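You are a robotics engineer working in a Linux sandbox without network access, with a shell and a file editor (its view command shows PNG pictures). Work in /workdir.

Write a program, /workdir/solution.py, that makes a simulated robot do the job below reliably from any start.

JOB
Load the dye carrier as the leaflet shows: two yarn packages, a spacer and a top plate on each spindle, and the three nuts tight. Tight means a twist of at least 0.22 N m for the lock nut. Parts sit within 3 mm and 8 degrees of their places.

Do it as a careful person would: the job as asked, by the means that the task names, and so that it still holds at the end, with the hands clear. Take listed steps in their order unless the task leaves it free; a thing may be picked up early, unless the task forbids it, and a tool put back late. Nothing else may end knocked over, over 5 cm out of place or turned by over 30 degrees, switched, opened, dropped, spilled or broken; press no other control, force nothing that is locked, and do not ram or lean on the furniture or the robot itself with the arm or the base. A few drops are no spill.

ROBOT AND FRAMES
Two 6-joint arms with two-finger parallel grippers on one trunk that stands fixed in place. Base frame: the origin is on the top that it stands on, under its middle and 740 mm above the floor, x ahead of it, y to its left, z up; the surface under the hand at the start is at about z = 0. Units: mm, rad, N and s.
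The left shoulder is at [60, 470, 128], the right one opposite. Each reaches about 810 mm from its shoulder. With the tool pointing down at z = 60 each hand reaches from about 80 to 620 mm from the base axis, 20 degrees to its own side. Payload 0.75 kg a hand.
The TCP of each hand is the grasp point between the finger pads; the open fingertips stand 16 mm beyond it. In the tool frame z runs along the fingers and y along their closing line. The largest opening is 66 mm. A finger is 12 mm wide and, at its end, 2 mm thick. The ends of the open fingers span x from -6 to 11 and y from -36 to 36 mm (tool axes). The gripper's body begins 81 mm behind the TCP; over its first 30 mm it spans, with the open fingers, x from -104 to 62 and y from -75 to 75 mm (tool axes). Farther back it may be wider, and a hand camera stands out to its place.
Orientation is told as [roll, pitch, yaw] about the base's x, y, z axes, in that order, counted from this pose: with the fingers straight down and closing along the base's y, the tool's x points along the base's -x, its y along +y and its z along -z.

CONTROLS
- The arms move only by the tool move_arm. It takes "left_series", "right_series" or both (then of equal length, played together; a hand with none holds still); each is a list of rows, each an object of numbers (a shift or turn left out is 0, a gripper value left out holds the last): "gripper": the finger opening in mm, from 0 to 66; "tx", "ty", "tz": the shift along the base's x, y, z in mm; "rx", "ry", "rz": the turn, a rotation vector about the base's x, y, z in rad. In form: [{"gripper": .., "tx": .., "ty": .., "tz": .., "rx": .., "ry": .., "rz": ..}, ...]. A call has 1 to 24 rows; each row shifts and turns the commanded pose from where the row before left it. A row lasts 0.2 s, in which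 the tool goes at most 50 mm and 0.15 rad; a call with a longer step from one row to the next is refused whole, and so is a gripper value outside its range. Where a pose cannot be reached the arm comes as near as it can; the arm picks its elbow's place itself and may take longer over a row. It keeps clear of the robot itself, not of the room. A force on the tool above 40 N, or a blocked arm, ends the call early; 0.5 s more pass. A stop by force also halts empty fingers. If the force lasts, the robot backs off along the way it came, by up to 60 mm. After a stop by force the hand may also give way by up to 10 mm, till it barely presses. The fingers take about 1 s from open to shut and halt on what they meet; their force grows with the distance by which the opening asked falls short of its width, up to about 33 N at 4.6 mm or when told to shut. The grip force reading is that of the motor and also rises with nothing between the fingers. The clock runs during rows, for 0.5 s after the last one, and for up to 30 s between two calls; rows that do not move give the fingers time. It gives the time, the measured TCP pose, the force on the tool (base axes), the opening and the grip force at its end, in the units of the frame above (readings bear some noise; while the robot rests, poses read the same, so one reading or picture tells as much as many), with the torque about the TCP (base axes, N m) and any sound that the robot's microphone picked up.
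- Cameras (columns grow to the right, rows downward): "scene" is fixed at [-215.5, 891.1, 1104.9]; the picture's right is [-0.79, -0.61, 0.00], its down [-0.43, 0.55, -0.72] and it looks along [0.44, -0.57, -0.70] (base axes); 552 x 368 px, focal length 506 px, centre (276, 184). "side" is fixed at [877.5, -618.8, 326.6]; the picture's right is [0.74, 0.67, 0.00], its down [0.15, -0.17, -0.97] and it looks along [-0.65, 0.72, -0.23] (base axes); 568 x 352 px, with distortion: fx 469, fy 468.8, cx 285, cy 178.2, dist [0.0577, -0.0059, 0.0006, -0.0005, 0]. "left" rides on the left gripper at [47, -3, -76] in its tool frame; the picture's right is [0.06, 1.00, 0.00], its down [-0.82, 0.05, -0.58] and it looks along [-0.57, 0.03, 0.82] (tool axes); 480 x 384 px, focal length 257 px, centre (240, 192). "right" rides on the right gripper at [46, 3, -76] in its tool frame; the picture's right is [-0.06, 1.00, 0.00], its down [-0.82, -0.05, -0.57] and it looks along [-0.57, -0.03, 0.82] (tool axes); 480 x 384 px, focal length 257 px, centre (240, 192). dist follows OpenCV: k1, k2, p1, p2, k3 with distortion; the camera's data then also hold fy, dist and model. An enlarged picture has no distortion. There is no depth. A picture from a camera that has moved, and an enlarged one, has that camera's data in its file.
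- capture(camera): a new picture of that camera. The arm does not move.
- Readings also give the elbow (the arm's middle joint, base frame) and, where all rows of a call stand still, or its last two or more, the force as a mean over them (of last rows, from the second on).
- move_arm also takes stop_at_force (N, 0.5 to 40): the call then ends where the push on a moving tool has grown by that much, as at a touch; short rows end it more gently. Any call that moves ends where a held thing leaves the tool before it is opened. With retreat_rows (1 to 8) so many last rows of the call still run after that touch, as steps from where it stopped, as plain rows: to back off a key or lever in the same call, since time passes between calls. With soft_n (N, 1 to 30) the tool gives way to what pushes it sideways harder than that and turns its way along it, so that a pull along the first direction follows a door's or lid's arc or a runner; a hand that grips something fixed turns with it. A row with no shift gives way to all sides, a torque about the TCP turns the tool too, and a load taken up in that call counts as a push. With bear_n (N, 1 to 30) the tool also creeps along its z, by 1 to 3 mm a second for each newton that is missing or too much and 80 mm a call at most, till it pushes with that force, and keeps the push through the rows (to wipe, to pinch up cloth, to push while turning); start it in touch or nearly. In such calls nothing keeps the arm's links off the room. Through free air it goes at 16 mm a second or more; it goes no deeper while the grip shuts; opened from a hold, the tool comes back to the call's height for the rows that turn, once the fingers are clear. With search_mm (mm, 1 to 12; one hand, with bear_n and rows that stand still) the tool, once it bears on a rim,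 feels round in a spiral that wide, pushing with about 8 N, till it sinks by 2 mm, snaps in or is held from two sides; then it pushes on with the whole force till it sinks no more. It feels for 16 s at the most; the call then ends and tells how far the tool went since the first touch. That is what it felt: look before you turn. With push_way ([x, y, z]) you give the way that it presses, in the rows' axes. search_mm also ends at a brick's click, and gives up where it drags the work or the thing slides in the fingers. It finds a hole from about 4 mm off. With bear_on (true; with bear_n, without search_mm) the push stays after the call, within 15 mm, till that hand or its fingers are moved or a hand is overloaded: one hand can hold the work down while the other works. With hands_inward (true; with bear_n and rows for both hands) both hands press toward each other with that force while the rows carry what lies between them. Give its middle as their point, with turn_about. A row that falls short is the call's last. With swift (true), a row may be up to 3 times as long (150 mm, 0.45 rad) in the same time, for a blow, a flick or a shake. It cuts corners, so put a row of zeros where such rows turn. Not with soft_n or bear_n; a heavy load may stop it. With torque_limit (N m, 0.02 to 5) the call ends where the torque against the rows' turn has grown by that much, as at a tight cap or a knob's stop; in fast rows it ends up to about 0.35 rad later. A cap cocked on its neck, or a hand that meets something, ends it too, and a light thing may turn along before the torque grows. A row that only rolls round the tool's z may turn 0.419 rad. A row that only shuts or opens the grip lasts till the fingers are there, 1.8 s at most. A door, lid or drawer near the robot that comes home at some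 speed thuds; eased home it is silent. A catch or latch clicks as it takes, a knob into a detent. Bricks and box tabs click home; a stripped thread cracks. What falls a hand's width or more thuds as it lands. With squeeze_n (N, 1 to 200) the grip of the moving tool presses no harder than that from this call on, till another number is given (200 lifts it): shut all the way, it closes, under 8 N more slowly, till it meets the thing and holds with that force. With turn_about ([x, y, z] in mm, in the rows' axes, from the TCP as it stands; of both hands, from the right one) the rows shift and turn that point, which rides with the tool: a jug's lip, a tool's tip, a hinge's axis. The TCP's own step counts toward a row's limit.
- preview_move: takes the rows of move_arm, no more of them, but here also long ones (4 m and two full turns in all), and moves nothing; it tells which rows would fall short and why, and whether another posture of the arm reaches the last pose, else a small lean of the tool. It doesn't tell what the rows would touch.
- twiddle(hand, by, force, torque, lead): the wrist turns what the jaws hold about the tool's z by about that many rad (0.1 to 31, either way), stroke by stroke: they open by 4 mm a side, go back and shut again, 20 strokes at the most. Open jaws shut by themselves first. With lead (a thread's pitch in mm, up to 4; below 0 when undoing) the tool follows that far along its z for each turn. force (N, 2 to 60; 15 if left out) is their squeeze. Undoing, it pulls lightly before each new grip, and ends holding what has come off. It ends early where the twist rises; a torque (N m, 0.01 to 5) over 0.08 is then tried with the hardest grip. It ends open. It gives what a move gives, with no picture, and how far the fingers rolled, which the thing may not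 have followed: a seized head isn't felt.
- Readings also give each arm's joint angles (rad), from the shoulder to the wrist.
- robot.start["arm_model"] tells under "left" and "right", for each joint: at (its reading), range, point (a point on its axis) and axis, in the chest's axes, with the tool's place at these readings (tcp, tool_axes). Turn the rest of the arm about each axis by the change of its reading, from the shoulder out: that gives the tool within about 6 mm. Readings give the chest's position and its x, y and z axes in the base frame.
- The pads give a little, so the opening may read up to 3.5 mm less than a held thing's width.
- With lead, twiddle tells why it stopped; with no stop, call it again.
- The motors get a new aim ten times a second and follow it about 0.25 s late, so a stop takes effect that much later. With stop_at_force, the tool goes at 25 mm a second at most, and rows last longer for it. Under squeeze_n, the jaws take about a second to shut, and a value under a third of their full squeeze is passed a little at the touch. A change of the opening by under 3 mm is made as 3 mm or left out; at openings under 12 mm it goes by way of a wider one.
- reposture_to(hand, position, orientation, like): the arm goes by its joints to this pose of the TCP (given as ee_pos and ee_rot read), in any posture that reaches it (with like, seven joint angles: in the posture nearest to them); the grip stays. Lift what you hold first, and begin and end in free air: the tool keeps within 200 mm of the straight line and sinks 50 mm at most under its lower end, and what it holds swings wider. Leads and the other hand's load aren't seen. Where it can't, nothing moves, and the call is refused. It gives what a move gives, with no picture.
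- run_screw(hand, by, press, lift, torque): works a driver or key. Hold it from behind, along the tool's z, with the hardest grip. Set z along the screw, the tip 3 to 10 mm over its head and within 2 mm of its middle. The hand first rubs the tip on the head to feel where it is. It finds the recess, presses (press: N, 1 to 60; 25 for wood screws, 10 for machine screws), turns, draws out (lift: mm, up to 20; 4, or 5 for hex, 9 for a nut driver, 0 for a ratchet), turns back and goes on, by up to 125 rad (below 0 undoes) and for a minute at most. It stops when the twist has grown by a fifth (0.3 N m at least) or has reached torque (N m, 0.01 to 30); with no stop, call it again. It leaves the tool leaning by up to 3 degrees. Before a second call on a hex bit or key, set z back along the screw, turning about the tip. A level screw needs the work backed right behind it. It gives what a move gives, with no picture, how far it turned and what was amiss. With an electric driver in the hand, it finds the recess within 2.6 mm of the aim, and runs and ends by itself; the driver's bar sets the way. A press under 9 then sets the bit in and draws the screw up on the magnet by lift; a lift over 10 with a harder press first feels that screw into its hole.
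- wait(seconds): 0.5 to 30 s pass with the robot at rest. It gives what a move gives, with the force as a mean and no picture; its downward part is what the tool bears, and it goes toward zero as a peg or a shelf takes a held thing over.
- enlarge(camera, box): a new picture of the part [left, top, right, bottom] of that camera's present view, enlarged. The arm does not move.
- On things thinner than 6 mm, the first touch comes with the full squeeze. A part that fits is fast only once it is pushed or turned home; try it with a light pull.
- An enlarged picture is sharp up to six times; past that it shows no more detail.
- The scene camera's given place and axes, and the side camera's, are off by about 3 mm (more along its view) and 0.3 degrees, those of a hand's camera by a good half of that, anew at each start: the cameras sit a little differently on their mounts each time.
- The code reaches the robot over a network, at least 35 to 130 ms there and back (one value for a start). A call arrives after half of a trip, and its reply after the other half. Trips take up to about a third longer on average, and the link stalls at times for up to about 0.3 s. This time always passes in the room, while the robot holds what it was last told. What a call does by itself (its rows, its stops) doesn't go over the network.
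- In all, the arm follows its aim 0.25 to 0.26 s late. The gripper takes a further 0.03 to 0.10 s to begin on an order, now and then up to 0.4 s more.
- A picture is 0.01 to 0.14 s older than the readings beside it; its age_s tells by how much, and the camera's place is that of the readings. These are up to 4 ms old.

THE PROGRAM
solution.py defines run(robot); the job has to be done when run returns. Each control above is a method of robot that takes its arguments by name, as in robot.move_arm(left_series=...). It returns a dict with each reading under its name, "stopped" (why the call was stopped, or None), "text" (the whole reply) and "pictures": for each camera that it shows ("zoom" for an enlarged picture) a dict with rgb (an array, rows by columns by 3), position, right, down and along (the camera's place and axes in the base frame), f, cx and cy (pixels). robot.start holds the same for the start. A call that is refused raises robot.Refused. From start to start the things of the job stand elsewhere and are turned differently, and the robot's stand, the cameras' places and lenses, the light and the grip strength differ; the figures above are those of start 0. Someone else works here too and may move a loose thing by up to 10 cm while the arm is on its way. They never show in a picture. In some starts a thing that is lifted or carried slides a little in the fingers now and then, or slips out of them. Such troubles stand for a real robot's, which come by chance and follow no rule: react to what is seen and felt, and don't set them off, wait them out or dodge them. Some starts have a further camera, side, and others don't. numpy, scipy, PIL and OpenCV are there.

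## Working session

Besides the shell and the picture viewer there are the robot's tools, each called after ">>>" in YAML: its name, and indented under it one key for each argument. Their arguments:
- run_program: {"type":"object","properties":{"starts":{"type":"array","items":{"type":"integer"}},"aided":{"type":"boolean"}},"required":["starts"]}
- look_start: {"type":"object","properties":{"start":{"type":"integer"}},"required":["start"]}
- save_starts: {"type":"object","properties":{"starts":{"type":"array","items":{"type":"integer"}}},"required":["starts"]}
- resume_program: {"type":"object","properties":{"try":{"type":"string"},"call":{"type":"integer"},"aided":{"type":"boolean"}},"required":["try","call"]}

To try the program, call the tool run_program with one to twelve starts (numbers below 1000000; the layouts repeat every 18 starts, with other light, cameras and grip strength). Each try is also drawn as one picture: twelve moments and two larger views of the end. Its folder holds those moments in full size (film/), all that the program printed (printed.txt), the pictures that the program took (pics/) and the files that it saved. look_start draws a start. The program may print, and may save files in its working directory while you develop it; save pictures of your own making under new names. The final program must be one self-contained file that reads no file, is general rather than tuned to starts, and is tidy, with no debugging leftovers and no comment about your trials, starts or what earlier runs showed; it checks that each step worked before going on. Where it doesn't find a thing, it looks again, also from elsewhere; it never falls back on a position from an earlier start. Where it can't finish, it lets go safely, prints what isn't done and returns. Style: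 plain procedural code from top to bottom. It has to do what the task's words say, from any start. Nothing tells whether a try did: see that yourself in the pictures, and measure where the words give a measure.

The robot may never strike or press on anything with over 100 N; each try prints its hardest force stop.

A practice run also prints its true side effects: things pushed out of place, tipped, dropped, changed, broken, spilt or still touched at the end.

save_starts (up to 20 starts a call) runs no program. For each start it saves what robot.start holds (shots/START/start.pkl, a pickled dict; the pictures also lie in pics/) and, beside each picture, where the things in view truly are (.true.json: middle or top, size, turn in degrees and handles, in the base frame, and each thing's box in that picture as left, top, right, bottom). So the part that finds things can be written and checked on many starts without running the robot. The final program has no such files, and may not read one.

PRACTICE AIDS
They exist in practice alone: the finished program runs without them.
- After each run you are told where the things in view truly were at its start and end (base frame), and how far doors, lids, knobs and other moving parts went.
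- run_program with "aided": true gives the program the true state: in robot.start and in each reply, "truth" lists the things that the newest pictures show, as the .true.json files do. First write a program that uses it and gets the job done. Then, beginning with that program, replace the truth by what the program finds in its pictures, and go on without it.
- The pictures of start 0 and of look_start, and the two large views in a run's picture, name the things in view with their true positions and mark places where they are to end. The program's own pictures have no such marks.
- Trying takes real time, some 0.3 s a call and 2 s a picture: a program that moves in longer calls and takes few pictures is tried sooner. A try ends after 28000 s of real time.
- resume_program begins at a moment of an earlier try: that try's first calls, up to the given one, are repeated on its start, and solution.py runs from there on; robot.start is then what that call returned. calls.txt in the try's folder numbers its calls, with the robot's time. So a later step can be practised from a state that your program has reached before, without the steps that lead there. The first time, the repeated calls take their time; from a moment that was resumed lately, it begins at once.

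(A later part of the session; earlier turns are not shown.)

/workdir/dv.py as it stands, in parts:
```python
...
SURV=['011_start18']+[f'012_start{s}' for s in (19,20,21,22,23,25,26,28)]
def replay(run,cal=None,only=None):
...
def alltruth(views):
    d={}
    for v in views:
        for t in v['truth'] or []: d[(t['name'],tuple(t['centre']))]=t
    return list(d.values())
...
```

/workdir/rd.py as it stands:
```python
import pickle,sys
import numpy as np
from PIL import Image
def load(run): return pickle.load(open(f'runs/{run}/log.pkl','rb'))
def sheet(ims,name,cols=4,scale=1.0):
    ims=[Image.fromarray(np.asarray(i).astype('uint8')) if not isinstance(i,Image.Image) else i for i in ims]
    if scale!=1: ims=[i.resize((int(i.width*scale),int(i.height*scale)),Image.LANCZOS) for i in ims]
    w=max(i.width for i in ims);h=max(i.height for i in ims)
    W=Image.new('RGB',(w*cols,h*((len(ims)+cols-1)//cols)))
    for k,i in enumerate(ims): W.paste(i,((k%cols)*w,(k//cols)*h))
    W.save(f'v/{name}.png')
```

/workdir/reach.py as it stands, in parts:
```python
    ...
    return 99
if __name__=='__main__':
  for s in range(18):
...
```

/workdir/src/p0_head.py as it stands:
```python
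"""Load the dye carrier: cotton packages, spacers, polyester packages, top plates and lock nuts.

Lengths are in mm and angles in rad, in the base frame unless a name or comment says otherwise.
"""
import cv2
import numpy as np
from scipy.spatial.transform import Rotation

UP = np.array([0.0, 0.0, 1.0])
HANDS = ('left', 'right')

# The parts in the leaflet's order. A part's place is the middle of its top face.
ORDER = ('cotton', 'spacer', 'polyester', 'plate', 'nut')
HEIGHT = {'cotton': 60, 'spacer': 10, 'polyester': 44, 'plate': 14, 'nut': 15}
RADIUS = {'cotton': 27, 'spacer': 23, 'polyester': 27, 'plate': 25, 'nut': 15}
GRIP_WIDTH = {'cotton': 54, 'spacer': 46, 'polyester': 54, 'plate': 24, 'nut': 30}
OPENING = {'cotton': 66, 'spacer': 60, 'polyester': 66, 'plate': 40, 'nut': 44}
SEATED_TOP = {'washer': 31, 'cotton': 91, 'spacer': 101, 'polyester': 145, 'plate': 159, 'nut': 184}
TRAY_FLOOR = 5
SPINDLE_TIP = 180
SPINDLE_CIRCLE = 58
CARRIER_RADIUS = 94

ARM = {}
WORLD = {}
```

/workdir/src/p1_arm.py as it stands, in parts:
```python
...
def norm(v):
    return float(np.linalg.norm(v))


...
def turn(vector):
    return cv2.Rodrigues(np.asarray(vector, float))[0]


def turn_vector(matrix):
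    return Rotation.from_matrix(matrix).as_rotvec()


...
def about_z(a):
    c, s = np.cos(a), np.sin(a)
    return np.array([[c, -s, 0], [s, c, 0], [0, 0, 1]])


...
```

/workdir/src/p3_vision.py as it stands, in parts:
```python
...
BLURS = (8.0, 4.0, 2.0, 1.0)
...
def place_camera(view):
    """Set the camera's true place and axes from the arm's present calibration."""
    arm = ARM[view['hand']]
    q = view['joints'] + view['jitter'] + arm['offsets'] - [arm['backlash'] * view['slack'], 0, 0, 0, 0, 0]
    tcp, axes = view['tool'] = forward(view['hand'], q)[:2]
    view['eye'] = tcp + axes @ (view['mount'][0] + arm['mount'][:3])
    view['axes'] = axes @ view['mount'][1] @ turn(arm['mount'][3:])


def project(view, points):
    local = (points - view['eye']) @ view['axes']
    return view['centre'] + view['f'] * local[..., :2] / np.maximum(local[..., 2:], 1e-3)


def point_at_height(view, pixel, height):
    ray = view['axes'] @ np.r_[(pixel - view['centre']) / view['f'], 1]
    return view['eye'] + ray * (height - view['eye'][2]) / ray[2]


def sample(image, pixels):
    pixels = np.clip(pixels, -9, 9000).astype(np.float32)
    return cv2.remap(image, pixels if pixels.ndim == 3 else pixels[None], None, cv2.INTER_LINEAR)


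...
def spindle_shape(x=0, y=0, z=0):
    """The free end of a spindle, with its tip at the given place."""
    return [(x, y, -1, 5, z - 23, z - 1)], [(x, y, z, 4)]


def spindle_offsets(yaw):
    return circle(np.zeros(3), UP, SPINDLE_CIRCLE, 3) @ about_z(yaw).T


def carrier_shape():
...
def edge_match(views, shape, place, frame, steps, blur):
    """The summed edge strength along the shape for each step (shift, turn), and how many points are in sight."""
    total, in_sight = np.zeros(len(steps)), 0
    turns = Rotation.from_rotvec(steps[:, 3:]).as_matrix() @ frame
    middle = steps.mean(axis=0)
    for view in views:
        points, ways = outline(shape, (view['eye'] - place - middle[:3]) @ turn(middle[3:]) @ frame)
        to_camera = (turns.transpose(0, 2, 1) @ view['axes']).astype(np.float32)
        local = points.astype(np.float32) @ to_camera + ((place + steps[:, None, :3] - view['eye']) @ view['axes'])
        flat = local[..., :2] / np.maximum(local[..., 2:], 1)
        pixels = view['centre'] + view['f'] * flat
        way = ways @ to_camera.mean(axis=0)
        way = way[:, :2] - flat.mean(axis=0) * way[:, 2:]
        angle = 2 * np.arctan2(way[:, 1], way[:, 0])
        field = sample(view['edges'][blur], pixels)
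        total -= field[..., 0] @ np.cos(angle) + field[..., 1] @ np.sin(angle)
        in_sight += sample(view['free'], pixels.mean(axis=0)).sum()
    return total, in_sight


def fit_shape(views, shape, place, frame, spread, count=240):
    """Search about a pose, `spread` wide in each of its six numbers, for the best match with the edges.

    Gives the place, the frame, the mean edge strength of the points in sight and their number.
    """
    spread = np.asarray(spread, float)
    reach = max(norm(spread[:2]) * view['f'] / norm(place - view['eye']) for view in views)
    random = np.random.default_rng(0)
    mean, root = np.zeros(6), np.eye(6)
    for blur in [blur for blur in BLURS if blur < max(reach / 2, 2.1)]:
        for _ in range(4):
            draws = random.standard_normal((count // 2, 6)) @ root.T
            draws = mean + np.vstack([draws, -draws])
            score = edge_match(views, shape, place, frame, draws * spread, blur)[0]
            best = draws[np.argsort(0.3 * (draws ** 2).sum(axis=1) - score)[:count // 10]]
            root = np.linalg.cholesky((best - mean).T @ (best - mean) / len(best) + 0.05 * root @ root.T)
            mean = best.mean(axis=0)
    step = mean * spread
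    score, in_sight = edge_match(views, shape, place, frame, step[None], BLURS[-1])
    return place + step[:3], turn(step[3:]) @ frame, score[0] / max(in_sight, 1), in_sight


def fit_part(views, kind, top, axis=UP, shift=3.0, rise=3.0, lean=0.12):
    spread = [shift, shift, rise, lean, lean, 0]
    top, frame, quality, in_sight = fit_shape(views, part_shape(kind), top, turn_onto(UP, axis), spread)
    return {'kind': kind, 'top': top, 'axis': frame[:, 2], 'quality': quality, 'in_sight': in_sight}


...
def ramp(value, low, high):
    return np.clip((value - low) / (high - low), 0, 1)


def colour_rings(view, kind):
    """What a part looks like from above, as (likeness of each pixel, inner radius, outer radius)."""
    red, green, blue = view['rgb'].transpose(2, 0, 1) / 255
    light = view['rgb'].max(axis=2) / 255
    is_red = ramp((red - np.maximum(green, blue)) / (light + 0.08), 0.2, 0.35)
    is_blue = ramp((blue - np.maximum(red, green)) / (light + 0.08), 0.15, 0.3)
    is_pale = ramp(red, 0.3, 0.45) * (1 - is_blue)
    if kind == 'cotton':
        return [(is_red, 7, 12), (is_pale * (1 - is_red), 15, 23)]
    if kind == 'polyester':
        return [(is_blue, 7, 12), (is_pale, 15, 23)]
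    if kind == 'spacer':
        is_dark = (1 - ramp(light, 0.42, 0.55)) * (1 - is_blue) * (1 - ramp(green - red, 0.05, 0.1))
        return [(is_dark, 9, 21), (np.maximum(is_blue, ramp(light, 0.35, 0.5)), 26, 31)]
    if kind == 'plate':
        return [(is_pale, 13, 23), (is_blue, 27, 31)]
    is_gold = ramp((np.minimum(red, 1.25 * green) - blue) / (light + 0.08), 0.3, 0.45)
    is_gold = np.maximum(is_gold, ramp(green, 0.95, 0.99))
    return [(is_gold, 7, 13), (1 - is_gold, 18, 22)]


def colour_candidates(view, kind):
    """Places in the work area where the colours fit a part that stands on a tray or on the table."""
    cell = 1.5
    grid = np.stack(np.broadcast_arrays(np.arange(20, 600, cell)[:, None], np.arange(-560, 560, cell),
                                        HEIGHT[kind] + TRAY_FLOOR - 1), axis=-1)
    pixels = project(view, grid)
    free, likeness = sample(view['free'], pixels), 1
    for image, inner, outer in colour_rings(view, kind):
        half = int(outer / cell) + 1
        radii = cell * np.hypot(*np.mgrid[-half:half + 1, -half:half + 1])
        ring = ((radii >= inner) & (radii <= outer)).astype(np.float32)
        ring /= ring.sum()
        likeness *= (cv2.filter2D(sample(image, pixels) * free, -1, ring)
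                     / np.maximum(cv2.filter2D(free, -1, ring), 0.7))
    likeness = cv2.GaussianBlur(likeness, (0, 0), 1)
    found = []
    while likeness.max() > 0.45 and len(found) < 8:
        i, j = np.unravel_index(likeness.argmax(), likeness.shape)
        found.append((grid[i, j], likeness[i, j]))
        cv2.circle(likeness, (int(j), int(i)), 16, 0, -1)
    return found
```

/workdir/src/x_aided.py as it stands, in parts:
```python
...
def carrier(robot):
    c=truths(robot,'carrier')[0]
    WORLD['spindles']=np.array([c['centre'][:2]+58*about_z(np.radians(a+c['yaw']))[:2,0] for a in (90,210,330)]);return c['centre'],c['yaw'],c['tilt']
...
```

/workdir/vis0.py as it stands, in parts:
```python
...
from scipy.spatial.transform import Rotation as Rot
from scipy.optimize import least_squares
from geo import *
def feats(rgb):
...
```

View /workdir/v/s.png

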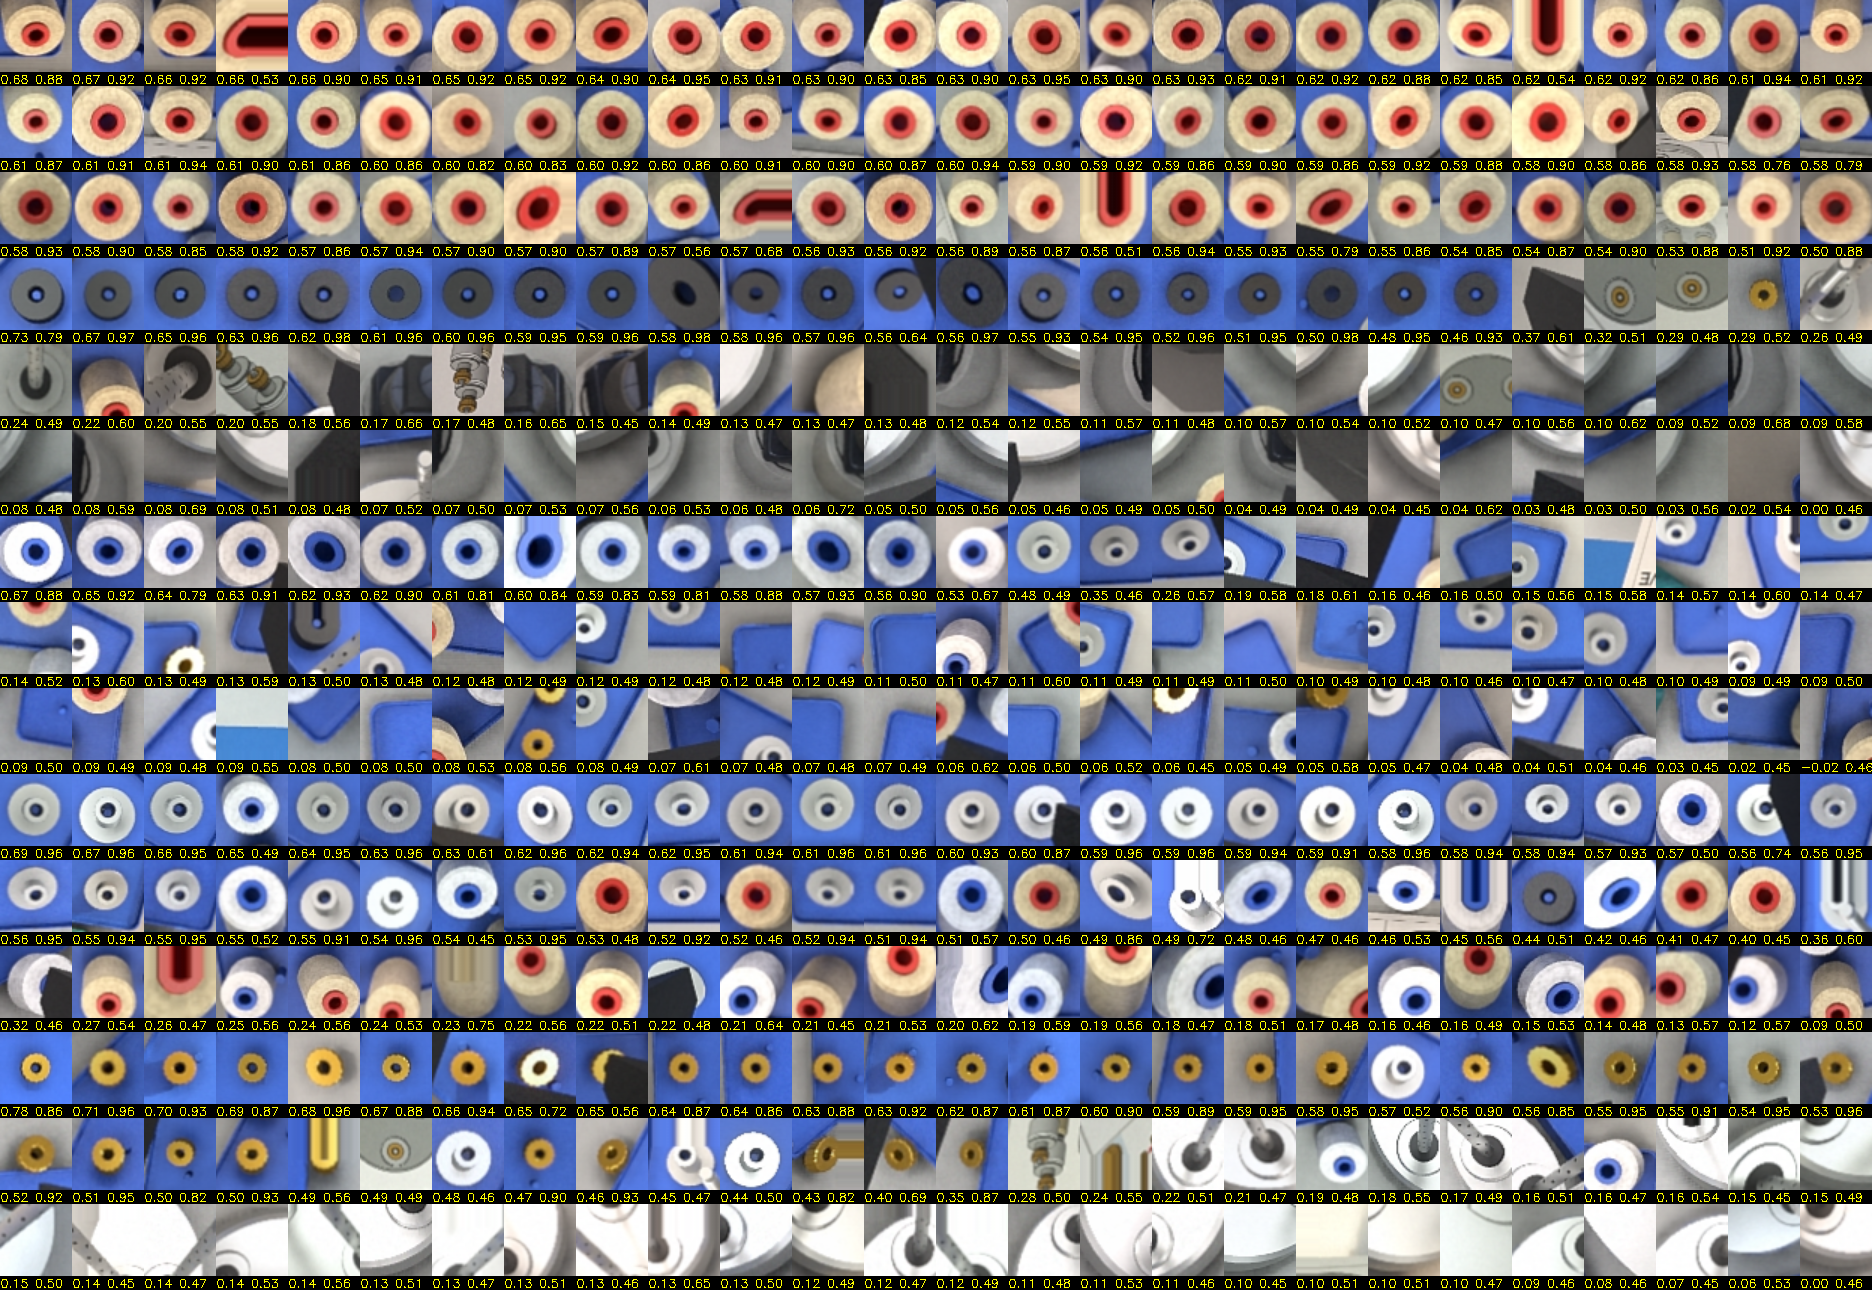

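```bash
cd /workdir; python3 - <<'E'
s=open('src/p3_vision.py').read()
s=s.replace('''    if kind == 'plate':
        return [(is_pale, 13, 23), (is_blue, 27, 31)]
    is_gold = ramp((np.minimum(red, 1.25 * green) - blue) / (light + 0.08), 0.3, 0.45)
    is_gold = np.maximum(is_gold, ramp(green, 0.95, 0.99))
    return [(is_gold, 7, 13), (1 - is_gold, 18, 22)]
''','''    is_hole = np.maximum(is_blue, ramp(cv2.dilate(light, np.ones((15, 15))) - light, 0.08, 0.2))
    is_gold = ramp((np.minimum(red, 1.25 * green) - blue) / (light + 0.08), 0.3, 0.45)
    if kind == 'plate':
        is_metal = is_pale * (1 - is_red) * (1 - is_gold)
        return [(is_metal, 8, 11), (is_metal, 12, 19), (is_hole, 0, 4)]
    is_gold = np.maximum(is_gold, ramp(green, 0.95, 0.99))
    return [(is_gold, 7, 13), (1 - is_gold, 18, 22)]
''')
s=s.replace('''    while likeness.max() > 0.45 and len(found) < 8:''','''    while likeness.max() > 0.62 and len(found) < 12:''')
s=s.replace("found.append((grid[i, j], likeness[i, j]))","found.append(grid[i, j])")
s=s.replace('''for each step (shift, turn), and how many points are in sight."""
    total, in_sight = np.zeros(len(steps)), 0''','''for each step (shift, turn), its points in sight and in all."""
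    total, in_sight, count = np.zeros(len(steps)), 0, 0''')
s=s.replace('''.sum()
    return total, in_sight
''','''.sum()
        count += len(points)
    return total, in_sight, count
''')
s=s.replace("points in sight and their number.","points in sight and their share of all.")
s=s.replace('''    score, in_sight = edge_match(views, shape, place, frame, step[None], BLURS[-1])
    return place + step[:3], turn(step[3:]) @ frame, score[0] / max(in_sight, 1), in_sight''','''    score, in_sight, points = edge_match(views, shape, place, frame, step[None], BLURS[-1])
    return place + step[:3], turn(step[3:]) @ frame, score[0] / max(in_sight, 1), in_sight / max(points, 1)''')
s+='''
def find_parts(view, kinds=ORDER):
    fits = [fit_part([view], kind, top, shift=2, rise=6) for kind in kinds for top in colour_candidates(view, kind)]
    return [part for part in fits if part['quality'] > 0.38 and part['in_sight'] > 0.6]


def find_carrier(views):
    """Search the work area for the carrier's rim, then for its turn: (middle, yaw, quality)."""
    rim = ([(0, 0, -1, CARRIER_RADIUS, 4, 24)], [])
    steps = np.array([(x, y, 0, 0, 0, 0) for x in range(-220, 221, 4) for y in range(-180, 181, 4)], float)
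    around = np.array([320.0, 20.0, 0.0])
    score = np.concatenate([edge_match(views, rim, around, np.eye(3), row, 2.0)[0] for row in np.split(steps, 111)])
    spins = np.outer(np.radians(np.arange(-60, 60, 2)), [0, 0, 0, 0, 0, 1])
    fits = []
    for _ in range(3):
        step = steps[score.argmax()]
        score[np.abs(steps - step).max(axis=1) < 20] = -np.inf
        match = [edge_match(views, carrier_shape(), around + step[:3], turn(spin[3:]), np.zeros((1, 6)), 4.0)[0]
                 for spin in spins]
        fits.append(fit_carrier(views, around + step[:3], spins[np.argmax(match), 5]))
    return max(fits, key=lambda fit: fit[2])


def fit_carrier(views, middle, yaw, shift=3.0):
    middle, frame, quality, in_sight = fit_shape(views, carrier_shape(), middle, about_z(yaw),
                                                 [shift, shift, 0, 0, 0, shift / 70], 120)
    return middle, yaw + turn_vector(frame @ about_z(-yaw))[2], quality * min(in_sight * len(views) / 0.3, 1)


# ---------------------------------------------------------------- calibration
# The joints' true zeros, the waist's backlash and the cameras' mounts are found from the way the
# same things lie in pictures taken from different postures.

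CALIBRATION_SPREAD = np.r_[[0.04] * 6, [2.0] * 3, [0.004] * 3, 0.005]


def apply_calibration(numbers, views):
    for arm, own in zip(ARM.values(), numbers[:26].reshape(2, 13) * CALIBRATION_SPREAD):
        arm['offsets'], arm['mount'], arm['backlash'] = own[:6], own[6:12], own[12]
    for view in views:
        place_camera(view)


def softened(errors):
    """Residuals whose squares grow only with the logarithm, so that a false match does little harm."""
    size = (errors ** 2).sum(axis=-1, keepdims=True) / 6 + 1e-12
    return (errors * np.sqrt(np.log1p(size) / size)).ravel()


def sighted_place(sighting):
    view, kind, pixel = sighting
    return point_at_height(view, pixel, HEIGHT[kind] + TRAY_FLOOR)


def matching_pairs(first, second):
    """Pairs of sightings of the same parts in two pictures, by the shift that matches the most."""
    pairs = [(a, b) for a in first for b in second if a[1] == b[1]]
    shifts = np.array([sighted_place(a) - sighted_place(b) for a, b in pairs]).reshape(-1, 3)
    groups = [np.linalg.norm(shifts - shift, axis=1) < 14 for shift in shifts]
    worth = [group.sum() - (norm(shift) / 45) ** 2 for group, shift in zip(groups, shifts)]
    if not pairs or max(worth) < 1.5:
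        return []
    return [pair for pair, agrees in zip(pairs, groups[np.argmax(worth)]) if agrees]


def clusters(sightings):
    """Sightings grouped by part, the best attested first."""
    groups = []
    for sighting in sightings:
        for group in groups:
            if group[0][1] == sighting[1] and norm(sighted_place(group[0]) - sighted_place(sighting)) < 20:
                group.append(sighting)
                break
        else:
            groups.append([sighting])
    return sorted(groups, key=len, reverse=True)


def align_views(views, seen):
    """A first calibration that makes the pictures agree on where the parts stand."""
    pairs = [pair for i, first in enumerate(seen) for second in seen[:i] for pair in matching_pairs(first, second)]
    sightings = {id(sighting): sighting for pair in pairs for sighting in pair}

    def residuals(numbers, scale):
        apply_calibration(numbers, views)
        places = {key: sighted_place(sighting) for key, sighting in sightings.items()}
        return np.r_[numbers, softened(np.array([places[id(a)] - places[id(b)] for a, b in pairs]) / scale)]

    numbers = np.zeros(26)
    for scale in (15, 4):
        numbers = least_squares(residuals, numbers, args=(scale,), max_nfev=8).x
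    apply_calibration(numbers, views)
    return numbers


def carrier_marks(middle, yaw):
    """The middles of the three washers, then the three spindle tips."""
    return np.vstack([middle + spindle_offsets(yaw) + height * UP for height in (SEATED_TOP['washer'], SPINDLE_TIP)])


def sight_carrier_marks(view, middle, yaw):
    washer = ([(0, 0, -1, 14, -3, 0), (0, 0, -1, 6, 0, 20)], [(0, 0, -7, 26)])
    found = []
    for index, mark in enumerate(carrier_marks(middle, yaw)):
        if sample(view['free'], project(view, mark[None])).min() == 1:
            shape = washer if index < 3 else spindle_shape()
            place, _, quality, in_sight = fit_shape([view], shape, mark, np.eye(3), [2, 2, 0, 0, 0, 0], 80)
            if quality > 0.3 and in_sight > 0.7:
                found.append((view, index, project(view, place)))
    return found


def adjust_bundle(numbers, views, groups, carrier, marks):
    """Fit the calibration, the parts' places and the carrier's to all sightings together."""
    heights = np.array([HEIGHT[group[0][1]] + TRAY_FLOOR for group in groups])
    rows = [(view, 6 + index, pixel) for index, group in enumerate(groups) for view, _, pixel in group] + marks
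    per_view = [(view, [row[1] for row in rows if row[0] is view],
                 np.array([row[2] for row in rows if row[0] is view]).reshape(-1, 2)) for view in views]

    def residuals(unknown):
        apply_calibration(unknown, views)
        tops = unknown[29:].reshape(-1, 3)
        places = np.vstack([carrier_marks(np.r_[unknown[26:28], 0], unknown[28]), tops])
        errors = np.vstack([project(view, places[indices]) - pixels for view, indices, pixels in per_view])
        return np.r_[unknown[:26], softened(errors / 0.3), softened((tops[:, 2:] - heights[:, None]) / 0.7)]

    tops = [np.median([sighted_place(sighting) for sighting in group], axis=0) for group in groups]
    unknown = least_squares(residuals, np.r_[numbers, carrier[0][:2], carrier[1], np.ravel(tops)], max_nfev=25).x
    errors = residuals(unknown)
    return unknown[:26], (np.r_[unknown[26:28], 0], unknown[28]), unknown[29:].reshape(-1, 3), errors
'''
open('src/p3_vision.py','w').write(s)
s=open('src/p0_head.py').read()
s=s.replace("from scipy.spatial","from scipy.optimize import least_squares\nfrom scipy.spatial")
open('src/p0_head.py','w').write(s)
E
cat > t_cal.py <<'E'
from dv import *
import os
def sightings(run,V):
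    f=f'/tmp/S_{run}.pkl'
    if not os.path.exists(f): pickle.dump([[(p['kind'],project(v,p['top'])) for p in find_parts(v)] for v in V],open(f,'wb'))
    return [[(v,k,u) for k,u in s] for v,s in zip(V,pickle.load(open(f,'rb')))]
if __name__=='__main__':
  for run in SURV[int(sys.argv[1])::2]:
    t0=time.time();V=replay(run);T=alltruth(V);seen=sightings(run,V);t1=time.time()
    n=align_views(V,seen);t2=time.time()
    G=clusters([s for ss in seen for s in ss])
    o=run+' '+' '.join('%s%d'%(g[0][1][:2],len(g)) for g in G)
    G=[g for g in G if len(g)>1]
    car=find_carrier(V);t3=time.time();c=[t for t in T if 'carrier' in t['name']][0]
    o+='\n  carrier %s %.1f q%.2f'%(car[0][:2]-c['centre'][:2],(np.degrees(car[1])-c['yaw']-90+60)%120-60,car[2])
    marks=[m for v in V for m in sight_carrier_marks(v,*car[:2])];t4=time.time()
    n,car,P,err=adjust_bundle(n,V,G,car,marks);t5=time.time()
    E=np.array([min(p-tops(T,g[0][1]),key=norm) for g,p in zip(G,P)])
    o+=' -> %s %.1f marks %d/%d'%(car[0][:2]-c['centre'][:2],(np.degrees(car[1])-c['yaw']-90+60)%120-60,sum(m[1]<3 for m in marks),sum(m[1]>2 for m in marks))
    o+=' mean %s sd %s res %.2f'%(np.median(E,0),E.std(0),np.median(abs(err[26:-len(G)]))*.3)+' t %s'%np.diff([t0,t1,t2,t3,t4,t5]).round()
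    for h in HANDS: o+='\n  %s %s %s %s %.2f'%(h,np.degrees(ARM[h]['offsets']),ARM[h]['mount'][:3],np.degrees(ARM[h]['mount'][3:]),np.degrees(ARM[h]['backlash']))
    pickle.dump((n,car,P,[g[0][1] for g in G],[(m[0]['call'],m[0]['hand'],m[1],m[2]) for m in marks]),open(f'/tmp/C_{run}.pkl','wb'))
    print(o,flush=True)
E
export OMP_NUM_THREADS=1 OPENBLAS_NUM_THREADS=1; python3 t_cal.py 0 > /tmp/o0 2>&1 & python3 t_cal.py 1 >/tmp/o1 2>&1; wait; cat /tmp/o0 /tmp/o1
```

```text
011_start18 sp6 sp5 co5 po5 po5 po5 nu5 sp4 pl4 pl4 co4 nu4 co3 pl2 nu2 pl1
  carrier [9.6  6.85] 0.9 q0.30 -> [0.61 0.82] -0.3 marks 18/3 mean [ 2.16 -0.25 -0.08] sd [2.58 1.56 1.21] res 0.15 t [53.  2. 50.  1.  7.]
  left [-1.16  0.18  0.04  2.97 -0.92  0.39] [ 2.77  0.61 -1.24] [-0.05  0.06  0.05] -0.02
  right [ 1.59  0.41 -0.36 -3.34 -1.29 -0.5 ] [ 1.62  2.08 -4.34] [ 0.05  0.05 -0.  ] 0.03
012_start20 nu8 sp6 sp6 co6 co6 po6 sp5 po5 po5 pl5 nu5 pl4 pl4 nu4 co3
  carrier [1.58 3.52] 0.8 q0.46 -> [0.18 4.16] 0.6 marks 19/7 mean [ 1.97  4.47 -0.18] sd [3.35 1.19 0.32] res 0.12 t [60.  2. 61.  1.  4.]
  left [ 1.37 -0.05 -0.01 -1.27  1.66 -0.88] [-0.9  -0.9   0.92] [0.19 0.09 0.05] -0.02
  right [ 0.21  0.33 -0.35  1.47 -1.81 -0.36] [ 1.72 -0.62 -1.99] [0.04 0.03 0.02] -0.01
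012_start22 sp7 sp7 sp6 co6 po6 nu6 nu6 co5 pl4 pl4 po4 pl4 po3 nu3 co3 pl1
  carrier [3.91 5.67] 1.4 q0.35 -> [-0.19  3.04] 0.8 marks 22/5 mean [ 0.85  1.56 -0.19] sd [1.73 2.12 0.7 ] res 0.18 t [48.  2. 44.  1.  5.]
  left [-0.56  0.3  -0.21  2.69  1.37  2.28] [-0.42 -0.04  2.04] [-0.1  -0.03 -0.01] -0.00
  right [ 0.19  0.21 -0.11  0.96 -0.73 -1.84] [-1.15  0.8  -3.45] [-0.06  0.09  0.03] -0.01
012_start25 sp6 co6 po6 nu6 sp5 sp5 nu5 pl4 po4 co4 po4 nu4 pl3 co2 pl2 pl1 pl1
  carrier [-1.24 -3.58] -0.1 q0.38 -> [ 0.77 -3.88] -0.2 marks 22/9 mean [-0.71 -4.28 -0.23] sd [2.52 1.17 1.03] res 0.13 t [57.  2. 57.  1.  4.]
  left [ 0.17  0.11 -0.1  -2.03 -1.27  2.4 ] [-2.48 -0.48  0.12] [ 0.11 -0.09 -0.04] -0.02
  right [-0.19  0.35 -0.24 -1.24  1.38 -2.19] [-0.56 -1.56  2.65] [ 0.   -0.03 -0.05] -0.04
012_start28 nu7 sp6 sp6 po6 sp5 co5 co5 po5 nu5 pl4 sp4 co4 pl4 nu4 po4 pl3
  carrier [16.33  1.3 ] 0.1 q0.25 -> [ 8.7  -4.28] -1.0 marks 18/7 mean [ 4.9  -4.15  0.11] sd [4.47 1.79 0.79] res 0.13 t [42.  2. 62.  2.  7.]
  left [-1.11  0.4  -0.82  1.14 -3.45 -3.86] [-1.39  2.29  0.25] [-0.02  0.16  0.05] 0.02
  right [-1.8   0.13 -0.04  2.49  0.24 -0.7 ] [ 1.15  1.9  -1.69] [-0.15 -0.17 -0.14] 0.02
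012_start19 co7 sp6 sp6 po6 po6 nu6 pl5 co5 po5 nu5 sp4 pl4 pl4 co4 nu4 pl1 pl1
  carrier [12.02  5.58] 1.3 q0.34 -> [ 3.16 -0.19] 0.0 marks 19/6 mean [ 3.24 -0.86 -0.17] sd [0.59 0.7  0.3 ] res 0.13 t [52.  2. 43.  1.  9.]
  left [-1.26  0.69 -0.87  3.   -0.19 -1.89] [-0.45 -0.1   3.09] [0.04 0.04 0.01] 0.04
  right [ 0.58  0.31 -0.21 -1.6  -1.12  0.31] [ 0.25  1.18 -0.24] [ 0.04 -0.06 -0.04] -0.01
012_start21 sp7 co7 sp6 po6 po6 sp5 co5 nu5 nu5 pl4 co4 pl4 nu4 po4 pl3 pl1
  carrier [8.97 6.11] 0.9 q0.32 -> [0.9  1.07] -0.1 marks 19/6 mean [ 1.75 -0.41 -0.37] sd [0.8  1.62 1.04] res 0.23 t [56.  2. 60.  1.  6.]
  left [-1.06  0.39 -0.23  2.91 -0.26  0.82] [ 1.77 -0.09 -2.03] [-0.07 -0.05 -0.01] 0.10
  right [ 0.88  0.68 -0.79 -1.96  0.05 -0.47] [ 0.22 -1.1  -4.87] [ 0.05 -0.21 -0.15] 0.03
012_start23 nu7 co7 sp6 sp6 sp5 po5 nu4 po4 co4 co4 nu4 po3 pl3 pl3 pl2 pl1 pl1 nu1 pl1
  carrier [-12.72  -9.83] -1.3 q0.25 -> [ 5.16 -1.16] 0.4 marks 16/2 mean [ 4.23 -0.85 -0.18] sd [2.74 0.76 0.65] res 0.14 t [48.  2. 41.  1.  6.]
  left [ 2.03  0.08 -0.17 -5.16 -0.1   0.79] [ 0.47 -0.57 -2.11] [ 0.08  0.   -0.  ] 0.02
  right [ 0.12  0.04  0.18 -1.21 -1.44 -2.47] [-0.06  1.59 -1.83] [ 0.01 -0.01 -0.07] -0.00
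012_start26 sp7 po6 co6 nu6 sp5 pl5 pl5 co5 po5 sp4 co4 nu4 pl3 po3 nu3 nu1
  carrier [0.05 2.36] 0.4 q0.28 -> [-1.56  1.38] 0.3 marks 14/4 mean [-0.44  0.75 -0.13] sd [1.57 2.02 0.83] res 0.13 t [59.  2. 60.  1.  5.]
  left [-0.19 -0.11  0.5   0.74  0.07 -2.46] [-0.72 -0.12  1.08] [-0.2   0.06  0.01] -0.05
  right [ 2.06  0.67 -0.21 -4.34 -0.96  4.43] [-1.   -0.99  0.2 ] [ 0.08 -0.07  0.02] -0.00
```

```bash
cd /workdir; cat > t_cal2.py <<'E'
from t_cal import *
for run in SURV[int(sys.argv[1])::2]:
    V=replay(run);T=alltruth(V);seen=sightings(run,V)
    n,car,P,K,M=pickle.load(open(f'/tmp/C_{run}.pkl','rb'));apply_calibration(n,V)
    G=[g for g in clusters([s for ss in seen for s in ss]) if len(g)>1]
    marks=[([v for v in V if v['call']==c and v['hand']==h][0],i,u) for c,h,i,u in M]
    c=[t for t in T if 'carrier' in t['name']][0]
    tr=[]
    for g in G:
        t=min([t for t in T if NAMES[g[0][1]] in t['name']],key=lambda t:norm(np.array(t['centre'])[:2]-sighted_place(g[0])[:2]))
        tr.append((*(np.array(t['centre'])+[0,0,HEIGHT[g[0][1]]/2]),.35 if t['tilt']<1 and norm(np.array(t['centre'])[:2]-sighted_place(g[0])[:2])<20 else 20))
    tr=np.array(tr)
    rows=[(v,6+i,u) for i,g in enumerate(G) for v,_,u in g]+marks
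    pv=[(v,[r[1] for r in rows if r[0] is v],np.array([r[2] for r in rows if r[0] is v]).reshape(-1,2)) for v in V]
    def res(x,w,raw=False):
        apply_calibration(x,V);tp=x[29:].reshape(-1,3)
        pl=np.vstack([carrier_marks(np.r_[x[26:28],0],x[28]),tp])
        e=[project(v,pl[i])-u for v,i,u in pv]
        if raw: return e
        return np.r_[x[:26],softened(np.vstack(e)/.3),w*((tp-tr[:,:3])/tr[:,3:]).ravel(),w*(x[26:28]-c['centre'][:2])/.35]
    x=np.r_[n,car[0][:2],car[1],np.ravel([np.median([sighted_place(s) for s in g],0) for g in G])]
    s=least_squares(res,x,args=(1,),max_nfev=60,x_scale='jac');x=s.x
    print(run,s.nfev,'cost %.0f'%s.cost,'prior %.0f'%(x[:26]**2).sum(),'px',np.median(abs(np.vstack(res(x,1,1)))),'truth',((x[29:].reshape(-1,3)-tr[:,:3])[tr[:,3]<1]).std(0))
    for h in HANDS: print('  %s %s %s %s %.2f'%(h,np.degrees(ARM[h]['offsets']),ARM[h]['mount'][:3],np.degrees(ARM[h]['mount'][3:]),np.degrees(ARM[h]['backlash'])))
    print('  ',' '.join('%s%.2f'%(v['hand'][0],np.median(np.hypot(*e.T))) for v,e in zip(V,res(x,1,1)) if len(e)),flush=True)
    pickle.dump(x,open(f'/tmp/T_{run}.pkl','wb'))
E
export OMP_NUM_THREADS=1 OPENBLAS_NUM_THREADS=1; python3 t_cal2.py 0 > /tmp/o0 2>&1 & python3 t_cal2.py 1 >/tmp/o1 2>&1; wait; cat /tmp/o0 /tmp/o1
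```

```text
011_start18 14 cost 134 prior 13 px 0.17411863719539866 truth [0.37 0.38 0.14]
  left [-1.33  0.05  0.24  2.97 -1.02  0.31] [ 2.73  0.94 -1.18] [-0.02  0.02  0.03] 0.00
  right [ 1.75  0.21  0.11 -3.29 -1.52 -0.12] [ 1.25  2.19 -3.41] [ 0.1   0.09 -0.01] 0.13
   r0.21 l0.24 l0.26 r0.31 r0.52 r0.26 r1.55 r0.49 l0.15 l0.23 l0.60 l0.18
012_start20 26 cost 227 prior 16 px 0.2958922489083875 truth [0.76 0.31 0.28]
  left [ 0.97  0.17 -0.4  -1.34  1.55 -0.81] [-0.09 -1.93  2.53] [-0.02  0.17  0.11] 0.05
  right [ 0.1   0.44  0.03  1.3  -1.68 -0.09] [ 3.37 -0.81 -5.31] [0.02 0.02 0.03] -0.08
   r0.50 l0.59 l0.85 r1.10 r0.50 r1.14 r0.59 r1.38 r0.37 l0.38 l0.56 l0.34 l0.44 l0.40
012_start22 13 cost 163 prior 13 px 0.22103544037136658 truth [0.42 0.36 0.15]
  left [-0.71  0.41 -0.51  2.61  1.27  2.35] [-0.85 -0.43  4.17] [-0.19  0.03  0.03] 0.09
  right [ 0.1   0.2   0.12  0.95 -0.71 -1.63] [-0.86  0.66 -3.51] [-0.11  0.16  0.05] 0.01
   r0.34 l0.33 l0.14 r0.63 r0.36 r0.29 r0.30 r1.13 r0.17 l0.28 l2.48 l0.38 l0.35 l0.49
012_start25 21 cost 171 prior 17 px 0.21410238057890751 truth [0.34 0.24 0.26]
  left [ 0.23  0.25  0.09 -1.89 -1.06  2.08] [-2.85  1.09 -2.31] [ 0.36 -0.34 -0.19] -0.04
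  right [ 0.21  0.64 -0.69 -1.22  1.34 -2.24] [-0.34 -0.77  3.81] [-0.13 -0.08 -0.07] 0.04
   r0.19 l0.54 l1.26 r0.37 r0.31 r1.34 r0.25 r0.45 r0.21 l0.30 l1.19 l0.35 l1.43 l0.40
012_start28 29 cost 357 prior 26 px 0.2386654949429925 truth [0.3  0.16 0.13]
  left [-1.32 -1.24  2.22  1.07 -4.75 -4.74] [ 1.16  2.07 -5.67] [0.06 0.24 0.11] 0.04
  right [-0.92  0.06  0.04  2.49  0.14 -0.8 ] [ 1.4   1.63 -1.41] [-0.21 -0.16 -0.13] 0.00
   r0.25 l0.62 l2.58 r0.26 r0.25 r0.28 r0.29 r0.21 r0.26 l0.39 l6.27 l0.85 l5.54 l1.39
012_start19 15 cost 162 prior 6 px 0.2027881561723177 truth [0.32 0.46 0.17]
  left [-1.63  0.48 -0.39  3.12 -0.31 -2.14] [-0.47  0.65  1.43] [ 0.19 -0.05 -0.05] 0.03
  right [ 0.92  0.45 -0.25 -1.59 -1.    0.47] [-0.02  0.93 -0.62] [ 0.12  0.   -0.03] 0.03
   r0.26 l0.53 l1.09 r0.52 r0.19 r0.19 r0.21 r0.62 r0.19 l0.20 l0.74 l0.22 l1.13 l0.40
012_start21 35 cost 179 prior 10 px 0.2435007210828246 truth [0.21 0.31 0.15]
  left [-1.32  0.39 -0.23  2.89 -0.28  0.79] [ 1.22  0.25 -1.46] [-0.   -0.11 -0.06] 0.15
  right [ 1.15  0.85 -0.81 -1.98  0.14 -0.24] [ 0.33 -2.05 -3.97] [ 0.02 -0.02 -0.  ] 0.14
   r0.48 l0.38 l0.89 r0.76 r0.91 r0.40 r0.13 r1.36 r0.17 l0.75 l0.95 l0.41 l0.94 l0.25
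012_start23 22 cost 134 prior 14 px 0.28131371468413136 truth [0.39 0.29 0.16]
  left [ 1.63  0.35 -0.41 -5.05  0.34  0.65] [ 0.45 -0.3  -2.9 ] [ 0.13 -0.1  -0.08] -0.06
  right [ 0.71  0.06  0.51 -1.33 -1.49 -2.16] [ 0.69  1.78 -3.59] [ 0.03  0.01 -0.04] 0.01
   r0.32 l0.30 l0.32 r0.81 r0.41 r0.57 r0.25 r1.24 r0.39 l0.17 l0.54 l0.43 l0.17 l0.45
012_start26 15 cost 118 prior 16 px 0.17220477432232428 truth [0.44 0.39 0.16]
  left [-0.19 -0.14  0.21  0.71  0.09 -2.39] [-1.55 -0.74  2.88] [-0.2   0.11  0.03] -0.00
  right [ 1.91  0.84 -0.43 -4.29 -0.72  4.52] [-1.37 -1.86  0.92] [0.11 0.11 0.15] 0.04
   r0.18 l0.36 l0.27 r0.38 r0.32 r0.26 r0.17 r0.95 r0.22 l0.22 l1.10 l0.23 l0.64 l0.32
```

```bash
cd /workdir; cat > t_cal3.py <<'E'
from t_cal import *
for run in SURV[int(sys.argv[1])::2]:
    V=replay(run);T=alltruth(V);seen=sightings(run,V)
    n,car,P,K,M=pickle.load(open(f'/tmp/C_{run}.pkl','rb'));apply_calibration(n,V)
    G=[g for g in clusters([s for ss in seen for s in ss]) if len(g)>1]
    marks=[([v for v in V if v['call']==c and v['hand']==h][0],i,u) for c,h,i,u in M]
    x=pickle.load(open(f'/tmp/T_{run}.pkl','rb'));apply_calibration(x,V)
    pl=np.vstack([carrier_marks(np.r_[x[26:28],0],x[28]),x[29:].reshape(-1,3)])
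    rows=[(v,6+i,u) for i,g in enumerate(G) for v,_,u in g]+marks
    if run[-2:] not in ('28','20','25'): continue
    print(run)
    for h in HANDS:
      m0=[v for v in V if v['hand']==h][0]['mount']
      for v in V:
        if v['hand']!=h: continue
        i=[r[1] for r in rows if r[0] is v];u=np.array([r[2] for r in rows if r[0] is v])
        if not i: continue
        def res(j):
            v['jitter']=j*.005;place_camera(v);return np.r_[j,softened((project(v,pl[i])-u)/.2)]
        e0=np.median(np.hypot(*(project(v,pl[i])-u).T))
        s=least_squares(res,np.zeros(6));res(s.x)
        print(h[0],len(i),'q',np.degrees(v['joints']).round(),'sl %d'%v['slack'],'mnt',v['mount'][0]-m0[0],'e %.2f %.2f'%(e0,np.median(np.hypot(*(project(v,pl[i])-u).T))),np.degrees(v['jitter']))
E
python3 t_cal3.py 0;python3 t_cal3.py 1
```

```text
012_start20
l 4 q [-39.   1.  81.  -0.  98. -39.] sl 0 mnt [0. 0. 0.] e 0.59 0.19 [-0.   -0.06 -0.11  0.06  0.11  0.27]
l 5 q [-37. -20. 106.  -9. 106. -38.] sl 1 mnt [ 0.53 -0.16  0.43] e 0.85 0.25 [ 0.22  0.06  0.08  0.12 -0.01  0.32]
l 10 q [-19. -10.  97. -35.  99. -83.] sl 1 mnt [-0.17 -0.91 -0.35] e 0.38 0.28 [ 0.26  0.16 -0.13 -0.15  0.25  0.19]
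l 6 q [  3.  -0.  85. -31. 112. -65.] sl 1 mnt [-0.15  0.09 -0.91] e 0.56 0.13 [-0.01 -0.05 -0.07 -0.08  0.06  0.09]
l 13 q [ -47.   11.   61.  -21.   93. -127.] sl -1 mnt [ 0.37 -0.19  0.29] e 0.34 0.26 [-0.02  0.04 -0.15 -0.02  0.11  0.04]
l 7 q [ -64.  -24.  103.  -16.   69. -153.] sl -1 mnt [-0.58 -0.38 -0.18] e 0.44 0.07 [ 0.17  0.08 -0.01 -0.1   0.02  0.04]
l 9 q [ -30.  -31.  120.  -10.   58. -162.] sl 1 mnt [-0.16 -1.43 -0.5 ] e 0.40 0.14 [ 0.03  0.16 -0.01 -0.1  -0.07  0.11]
r 5 q [ 54.  31.  46.   0. 104.  54.] sl 0 mnt [0. 0. 0.] e 0.50 0.40 [-0.16 -0.05  0.12  0.21 -0.07 -0.01]
r 5 q [ 37. -20. 106.   9. 106.  38.] sl -1 mnt [ 0.26 -0.18  0.74] e 1.10 0.22 [-0.05  0.04  0.03  0.21 -0.02 -0.02]
r 8 q [ 19. -10.  97.  34.  99.  83.] sl -1 mnt [ 0.63 -0.2   0.57] e 0.50 0.42 [ 0.06 -0.16  0.15 -0.01 -0.16  0.09]
r 6 q [ -3.  -0.  85.  31. 112.  65.] sl -1 mnt [-0.2  -0.21  0.61] e 1.14 0.16 [-0.11 -0.04  0.05 -0.13 -0.01 -0.18]
r 11 q [ 47.  11.  61.  21.  93. 127.] sl 1 mnt [ 0.85 -0.74  0.78] e 0.59 0.37 [-0.19 -0.09  0.19  0.15 -0.07 -0.05]
r 6 q [ 64. -23. 102.  16.  70. 153.] sl 1 mnt [ 0.37 -0.98  0.55] e 1.38 0.28 [ 0.01 -0.35 -0.04  0.1   0.03  0.12]
r 9 q [ 30. -31. 120.  10.  58. 162.] sl -1 mnt [-0.43 -1.25  0.36] e 0.37 0.18 [ 0.   -0.28  0.1  -0.04  0.03 -0.03]
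012_start25
l 7 q [-63.  35.  38.  -0. 108. -63.] sl 0 mnt [0. 0. 0.] e 0.54 0.35 [ 0.07 -0.13  0.26 -0.11 -0.15  0.02]
l 4 q [-37. -20. 106.  -9. 106. -38.] sl 1 mnt [ 0.19  0.01 -0.02] e 1.26 0.08 [-0.09 -0.2   0.03 -0.2   0.06 -0.09]
l 6 q [-19. -10.  97. -34.  99. -83.] sl 1 mnt [ 0.43 -0.46 -0.72] e 0.30 0.18 [-0.07 -0.07  0.03  0.05 -0.08 -0.03]
l 4 q [  3.  -0.  85. -31. 112. -65.] sl 1 mnt [-0.75 -0.2  -0.7 ] e 1.19 0.29 [ 0.   -0.08  0.12  0.21 -0.07  0.37]
l 10 q [ -47.   11.   61.  -21.   93. -127.] sl -1 mnt [ 0.9   0.05 -0.44] e 0.35 0.21 [ 0.14 -0.32  0.45 -0.13 -0.22  0.13]
l 4 q [ -64.  -24.  103.  -16.   69. -153.] sl -1 mnt [-0.11  0.21  0.39] e 1.43 0.13 [-0.06 -0.06 -0.13 -0.08  0.04 -0.  ]
l 6 q [ -30.  -31.  120.  -10.   58. -163.] sl 1 mnt [-0.06 -1.1  -0.1 ] e 0.40 0.21 [ 0.12 -0.2   0.06 -0.1   0.07  0.17]
r 7 q [34.  1. 89.  0. 91. 34.] sl 0 mnt [0. 0. 0.] e 0.19 0.09 [-0.   -0.03 -0.03 -0.01  0.04  0.01]
r 8 q [ 37. -20. 106.   9. 106.  38.] sl 1 mnt [ 0.54 -0.59 -0.37] e 0.37 0.17 [ 0.08  0.26 -0.09 -0.14 -0.01 -0.07]
r 9 q [ 19. -10.  97.  34.  99.  83.] sl -1 mnt [ 1.26  0.65 -1.2 ] e 0.31 0.26 [-0.03  0.11 -0.16  0.02  0.14  0.06]
r 7 q [ -3.  -0.  85.  31. 112.  65.] sl -1 mnt [ 0.44 -0.33 -1.38] e 1.34 0.37 [ 0.16 -0.01 -0.15  0.18  0.04  0.33]
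r 11 q [ 47.  11.  61.  21.  93. 126.] sl 1 mnt [ 1.42  0.2  -0.31] e 0.25 0.23 [ 0.06  0.02 -0.03 -0.06 -0.    0.06]
r 5 q [ 64. -23. 102.  16.  70. 153.] sl 1 mnt [ 0.38 -0.5  -0.12] e 0.45 0.21 [ 0.03 -0.09  0.31 -0.08 -0.21 -0.12]
r 9 q [ 30. -31. 120.  10.  58. 163.] sl -1 mnt [1.01 0.05 0.26] e 0.21 0.16 [ 0.04  0.17 -0.14 -0.04  0.04  0.  ]
012_start28
l 4 q [-53.  22.  60.  -0.  99. -53.] sl 0 mnt [0. 0. 0.] e 0.62 0.27 [ 0.01 -0.11  0.34 -0.02 -0.29 -0.09]
l 5 q [-37. -20. 106.  -9. 106. -38.] sl 1 mnt [ 0.86  0.19 -0.51] e 2.58 0.96 [-0.17 -0.02 -0.01 -0.03  0.03  0.37]
l 6 q [-19. -10.  97. -34.  99. -83.] sl 1 mnt [ 0.49 -1.38 -0.99] e 0.39 0.21 [ 0.12 -0.29  0.14 -0.03  0.04  0.15]
l 5 q [  3.  -0.  85. -31. 112. -65.] sl 1 mnt [-0.04 -0.91 -1.08] e 6.27 0.18 [ 0.13 -0.15  0.15  0.74  0.42  0.45]
l 12 q [ -48.   11.   61.  -21.   93. -127.] sl -1 mnt [ 1.04 -0.56  0.18] e 0.85 0.55 [ 0.21 -0.21  0.54 -0.19 -0.32  0.26]
l 8 q [ -64.  -24.  103.  -16.   69. -153.] sl -1 mnt [ 0.46 -0.55 -0.1 ] e 5.54 0.90 [-0.55 -0.02 -0.44  0.1  -0.25 -0.22]
l 11 q [ -31.  -31.  119.  -10.   58. -163.] sl 1 mnt [ 0.22 -1.49  0.06] e 1.39 0.67 [-0.26 -0.27 -0.46  0.52  0.7  -0.6 ]
r 7 q [ 50.   8.  70.   0. 102.  50.] sl 0 mnt [0. 0. 0.] e 0.25 0.19 [-0.08  0.02 -0.01  0.08  0.01 -0.15]
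r 7 q [ 37. -20. 106.   9. 106.  38.] sl -1 mnt [ 0.31 -0.3   0.56] e 0.26 0.28 [-0.07  0.16 -0.09 -0.02  0.08 -0.14]
r 6 q [ 19. -10.  97.  35.  99.  83.] sl -1 mnt [1.11 1.42 0.18] e 0.25 0.17 [-0.11 -0.08 -0.09  0.07  0.15  0.03]
r 9 q [ -3.  -0.  85.  31. 112.  65.] sl -1 mnt [-0.22  1.77 -0.48] e 0.28 0.17 [ 0.21  0.06  0.1  -0.07 -0.2   0.04]
r 6 q [ 47.  12.  61.  21.  93. 126.] sl 1 mnt [1.47 1.58 0.83] e 0.29 0.20 [-0.14 -0.11  0.1   0.11  0.02 -0.1 ]
r 6 q [ 64. -24. 103.  16.  69. 152.] sl 1 mnt [0.62 1.14 1.44] e 0.21 0.11 [-0.01  0.05  0.04  0.   -0.07 -0.  ]
r 10 q [ 31. -31. 120.   9.  58. 164.] sl -1 mnt [1.39 1.84 0.9 ] e 0.26 0.15 [-0.11 -0.   -0.17  0.08  0.2  -0.09]
```

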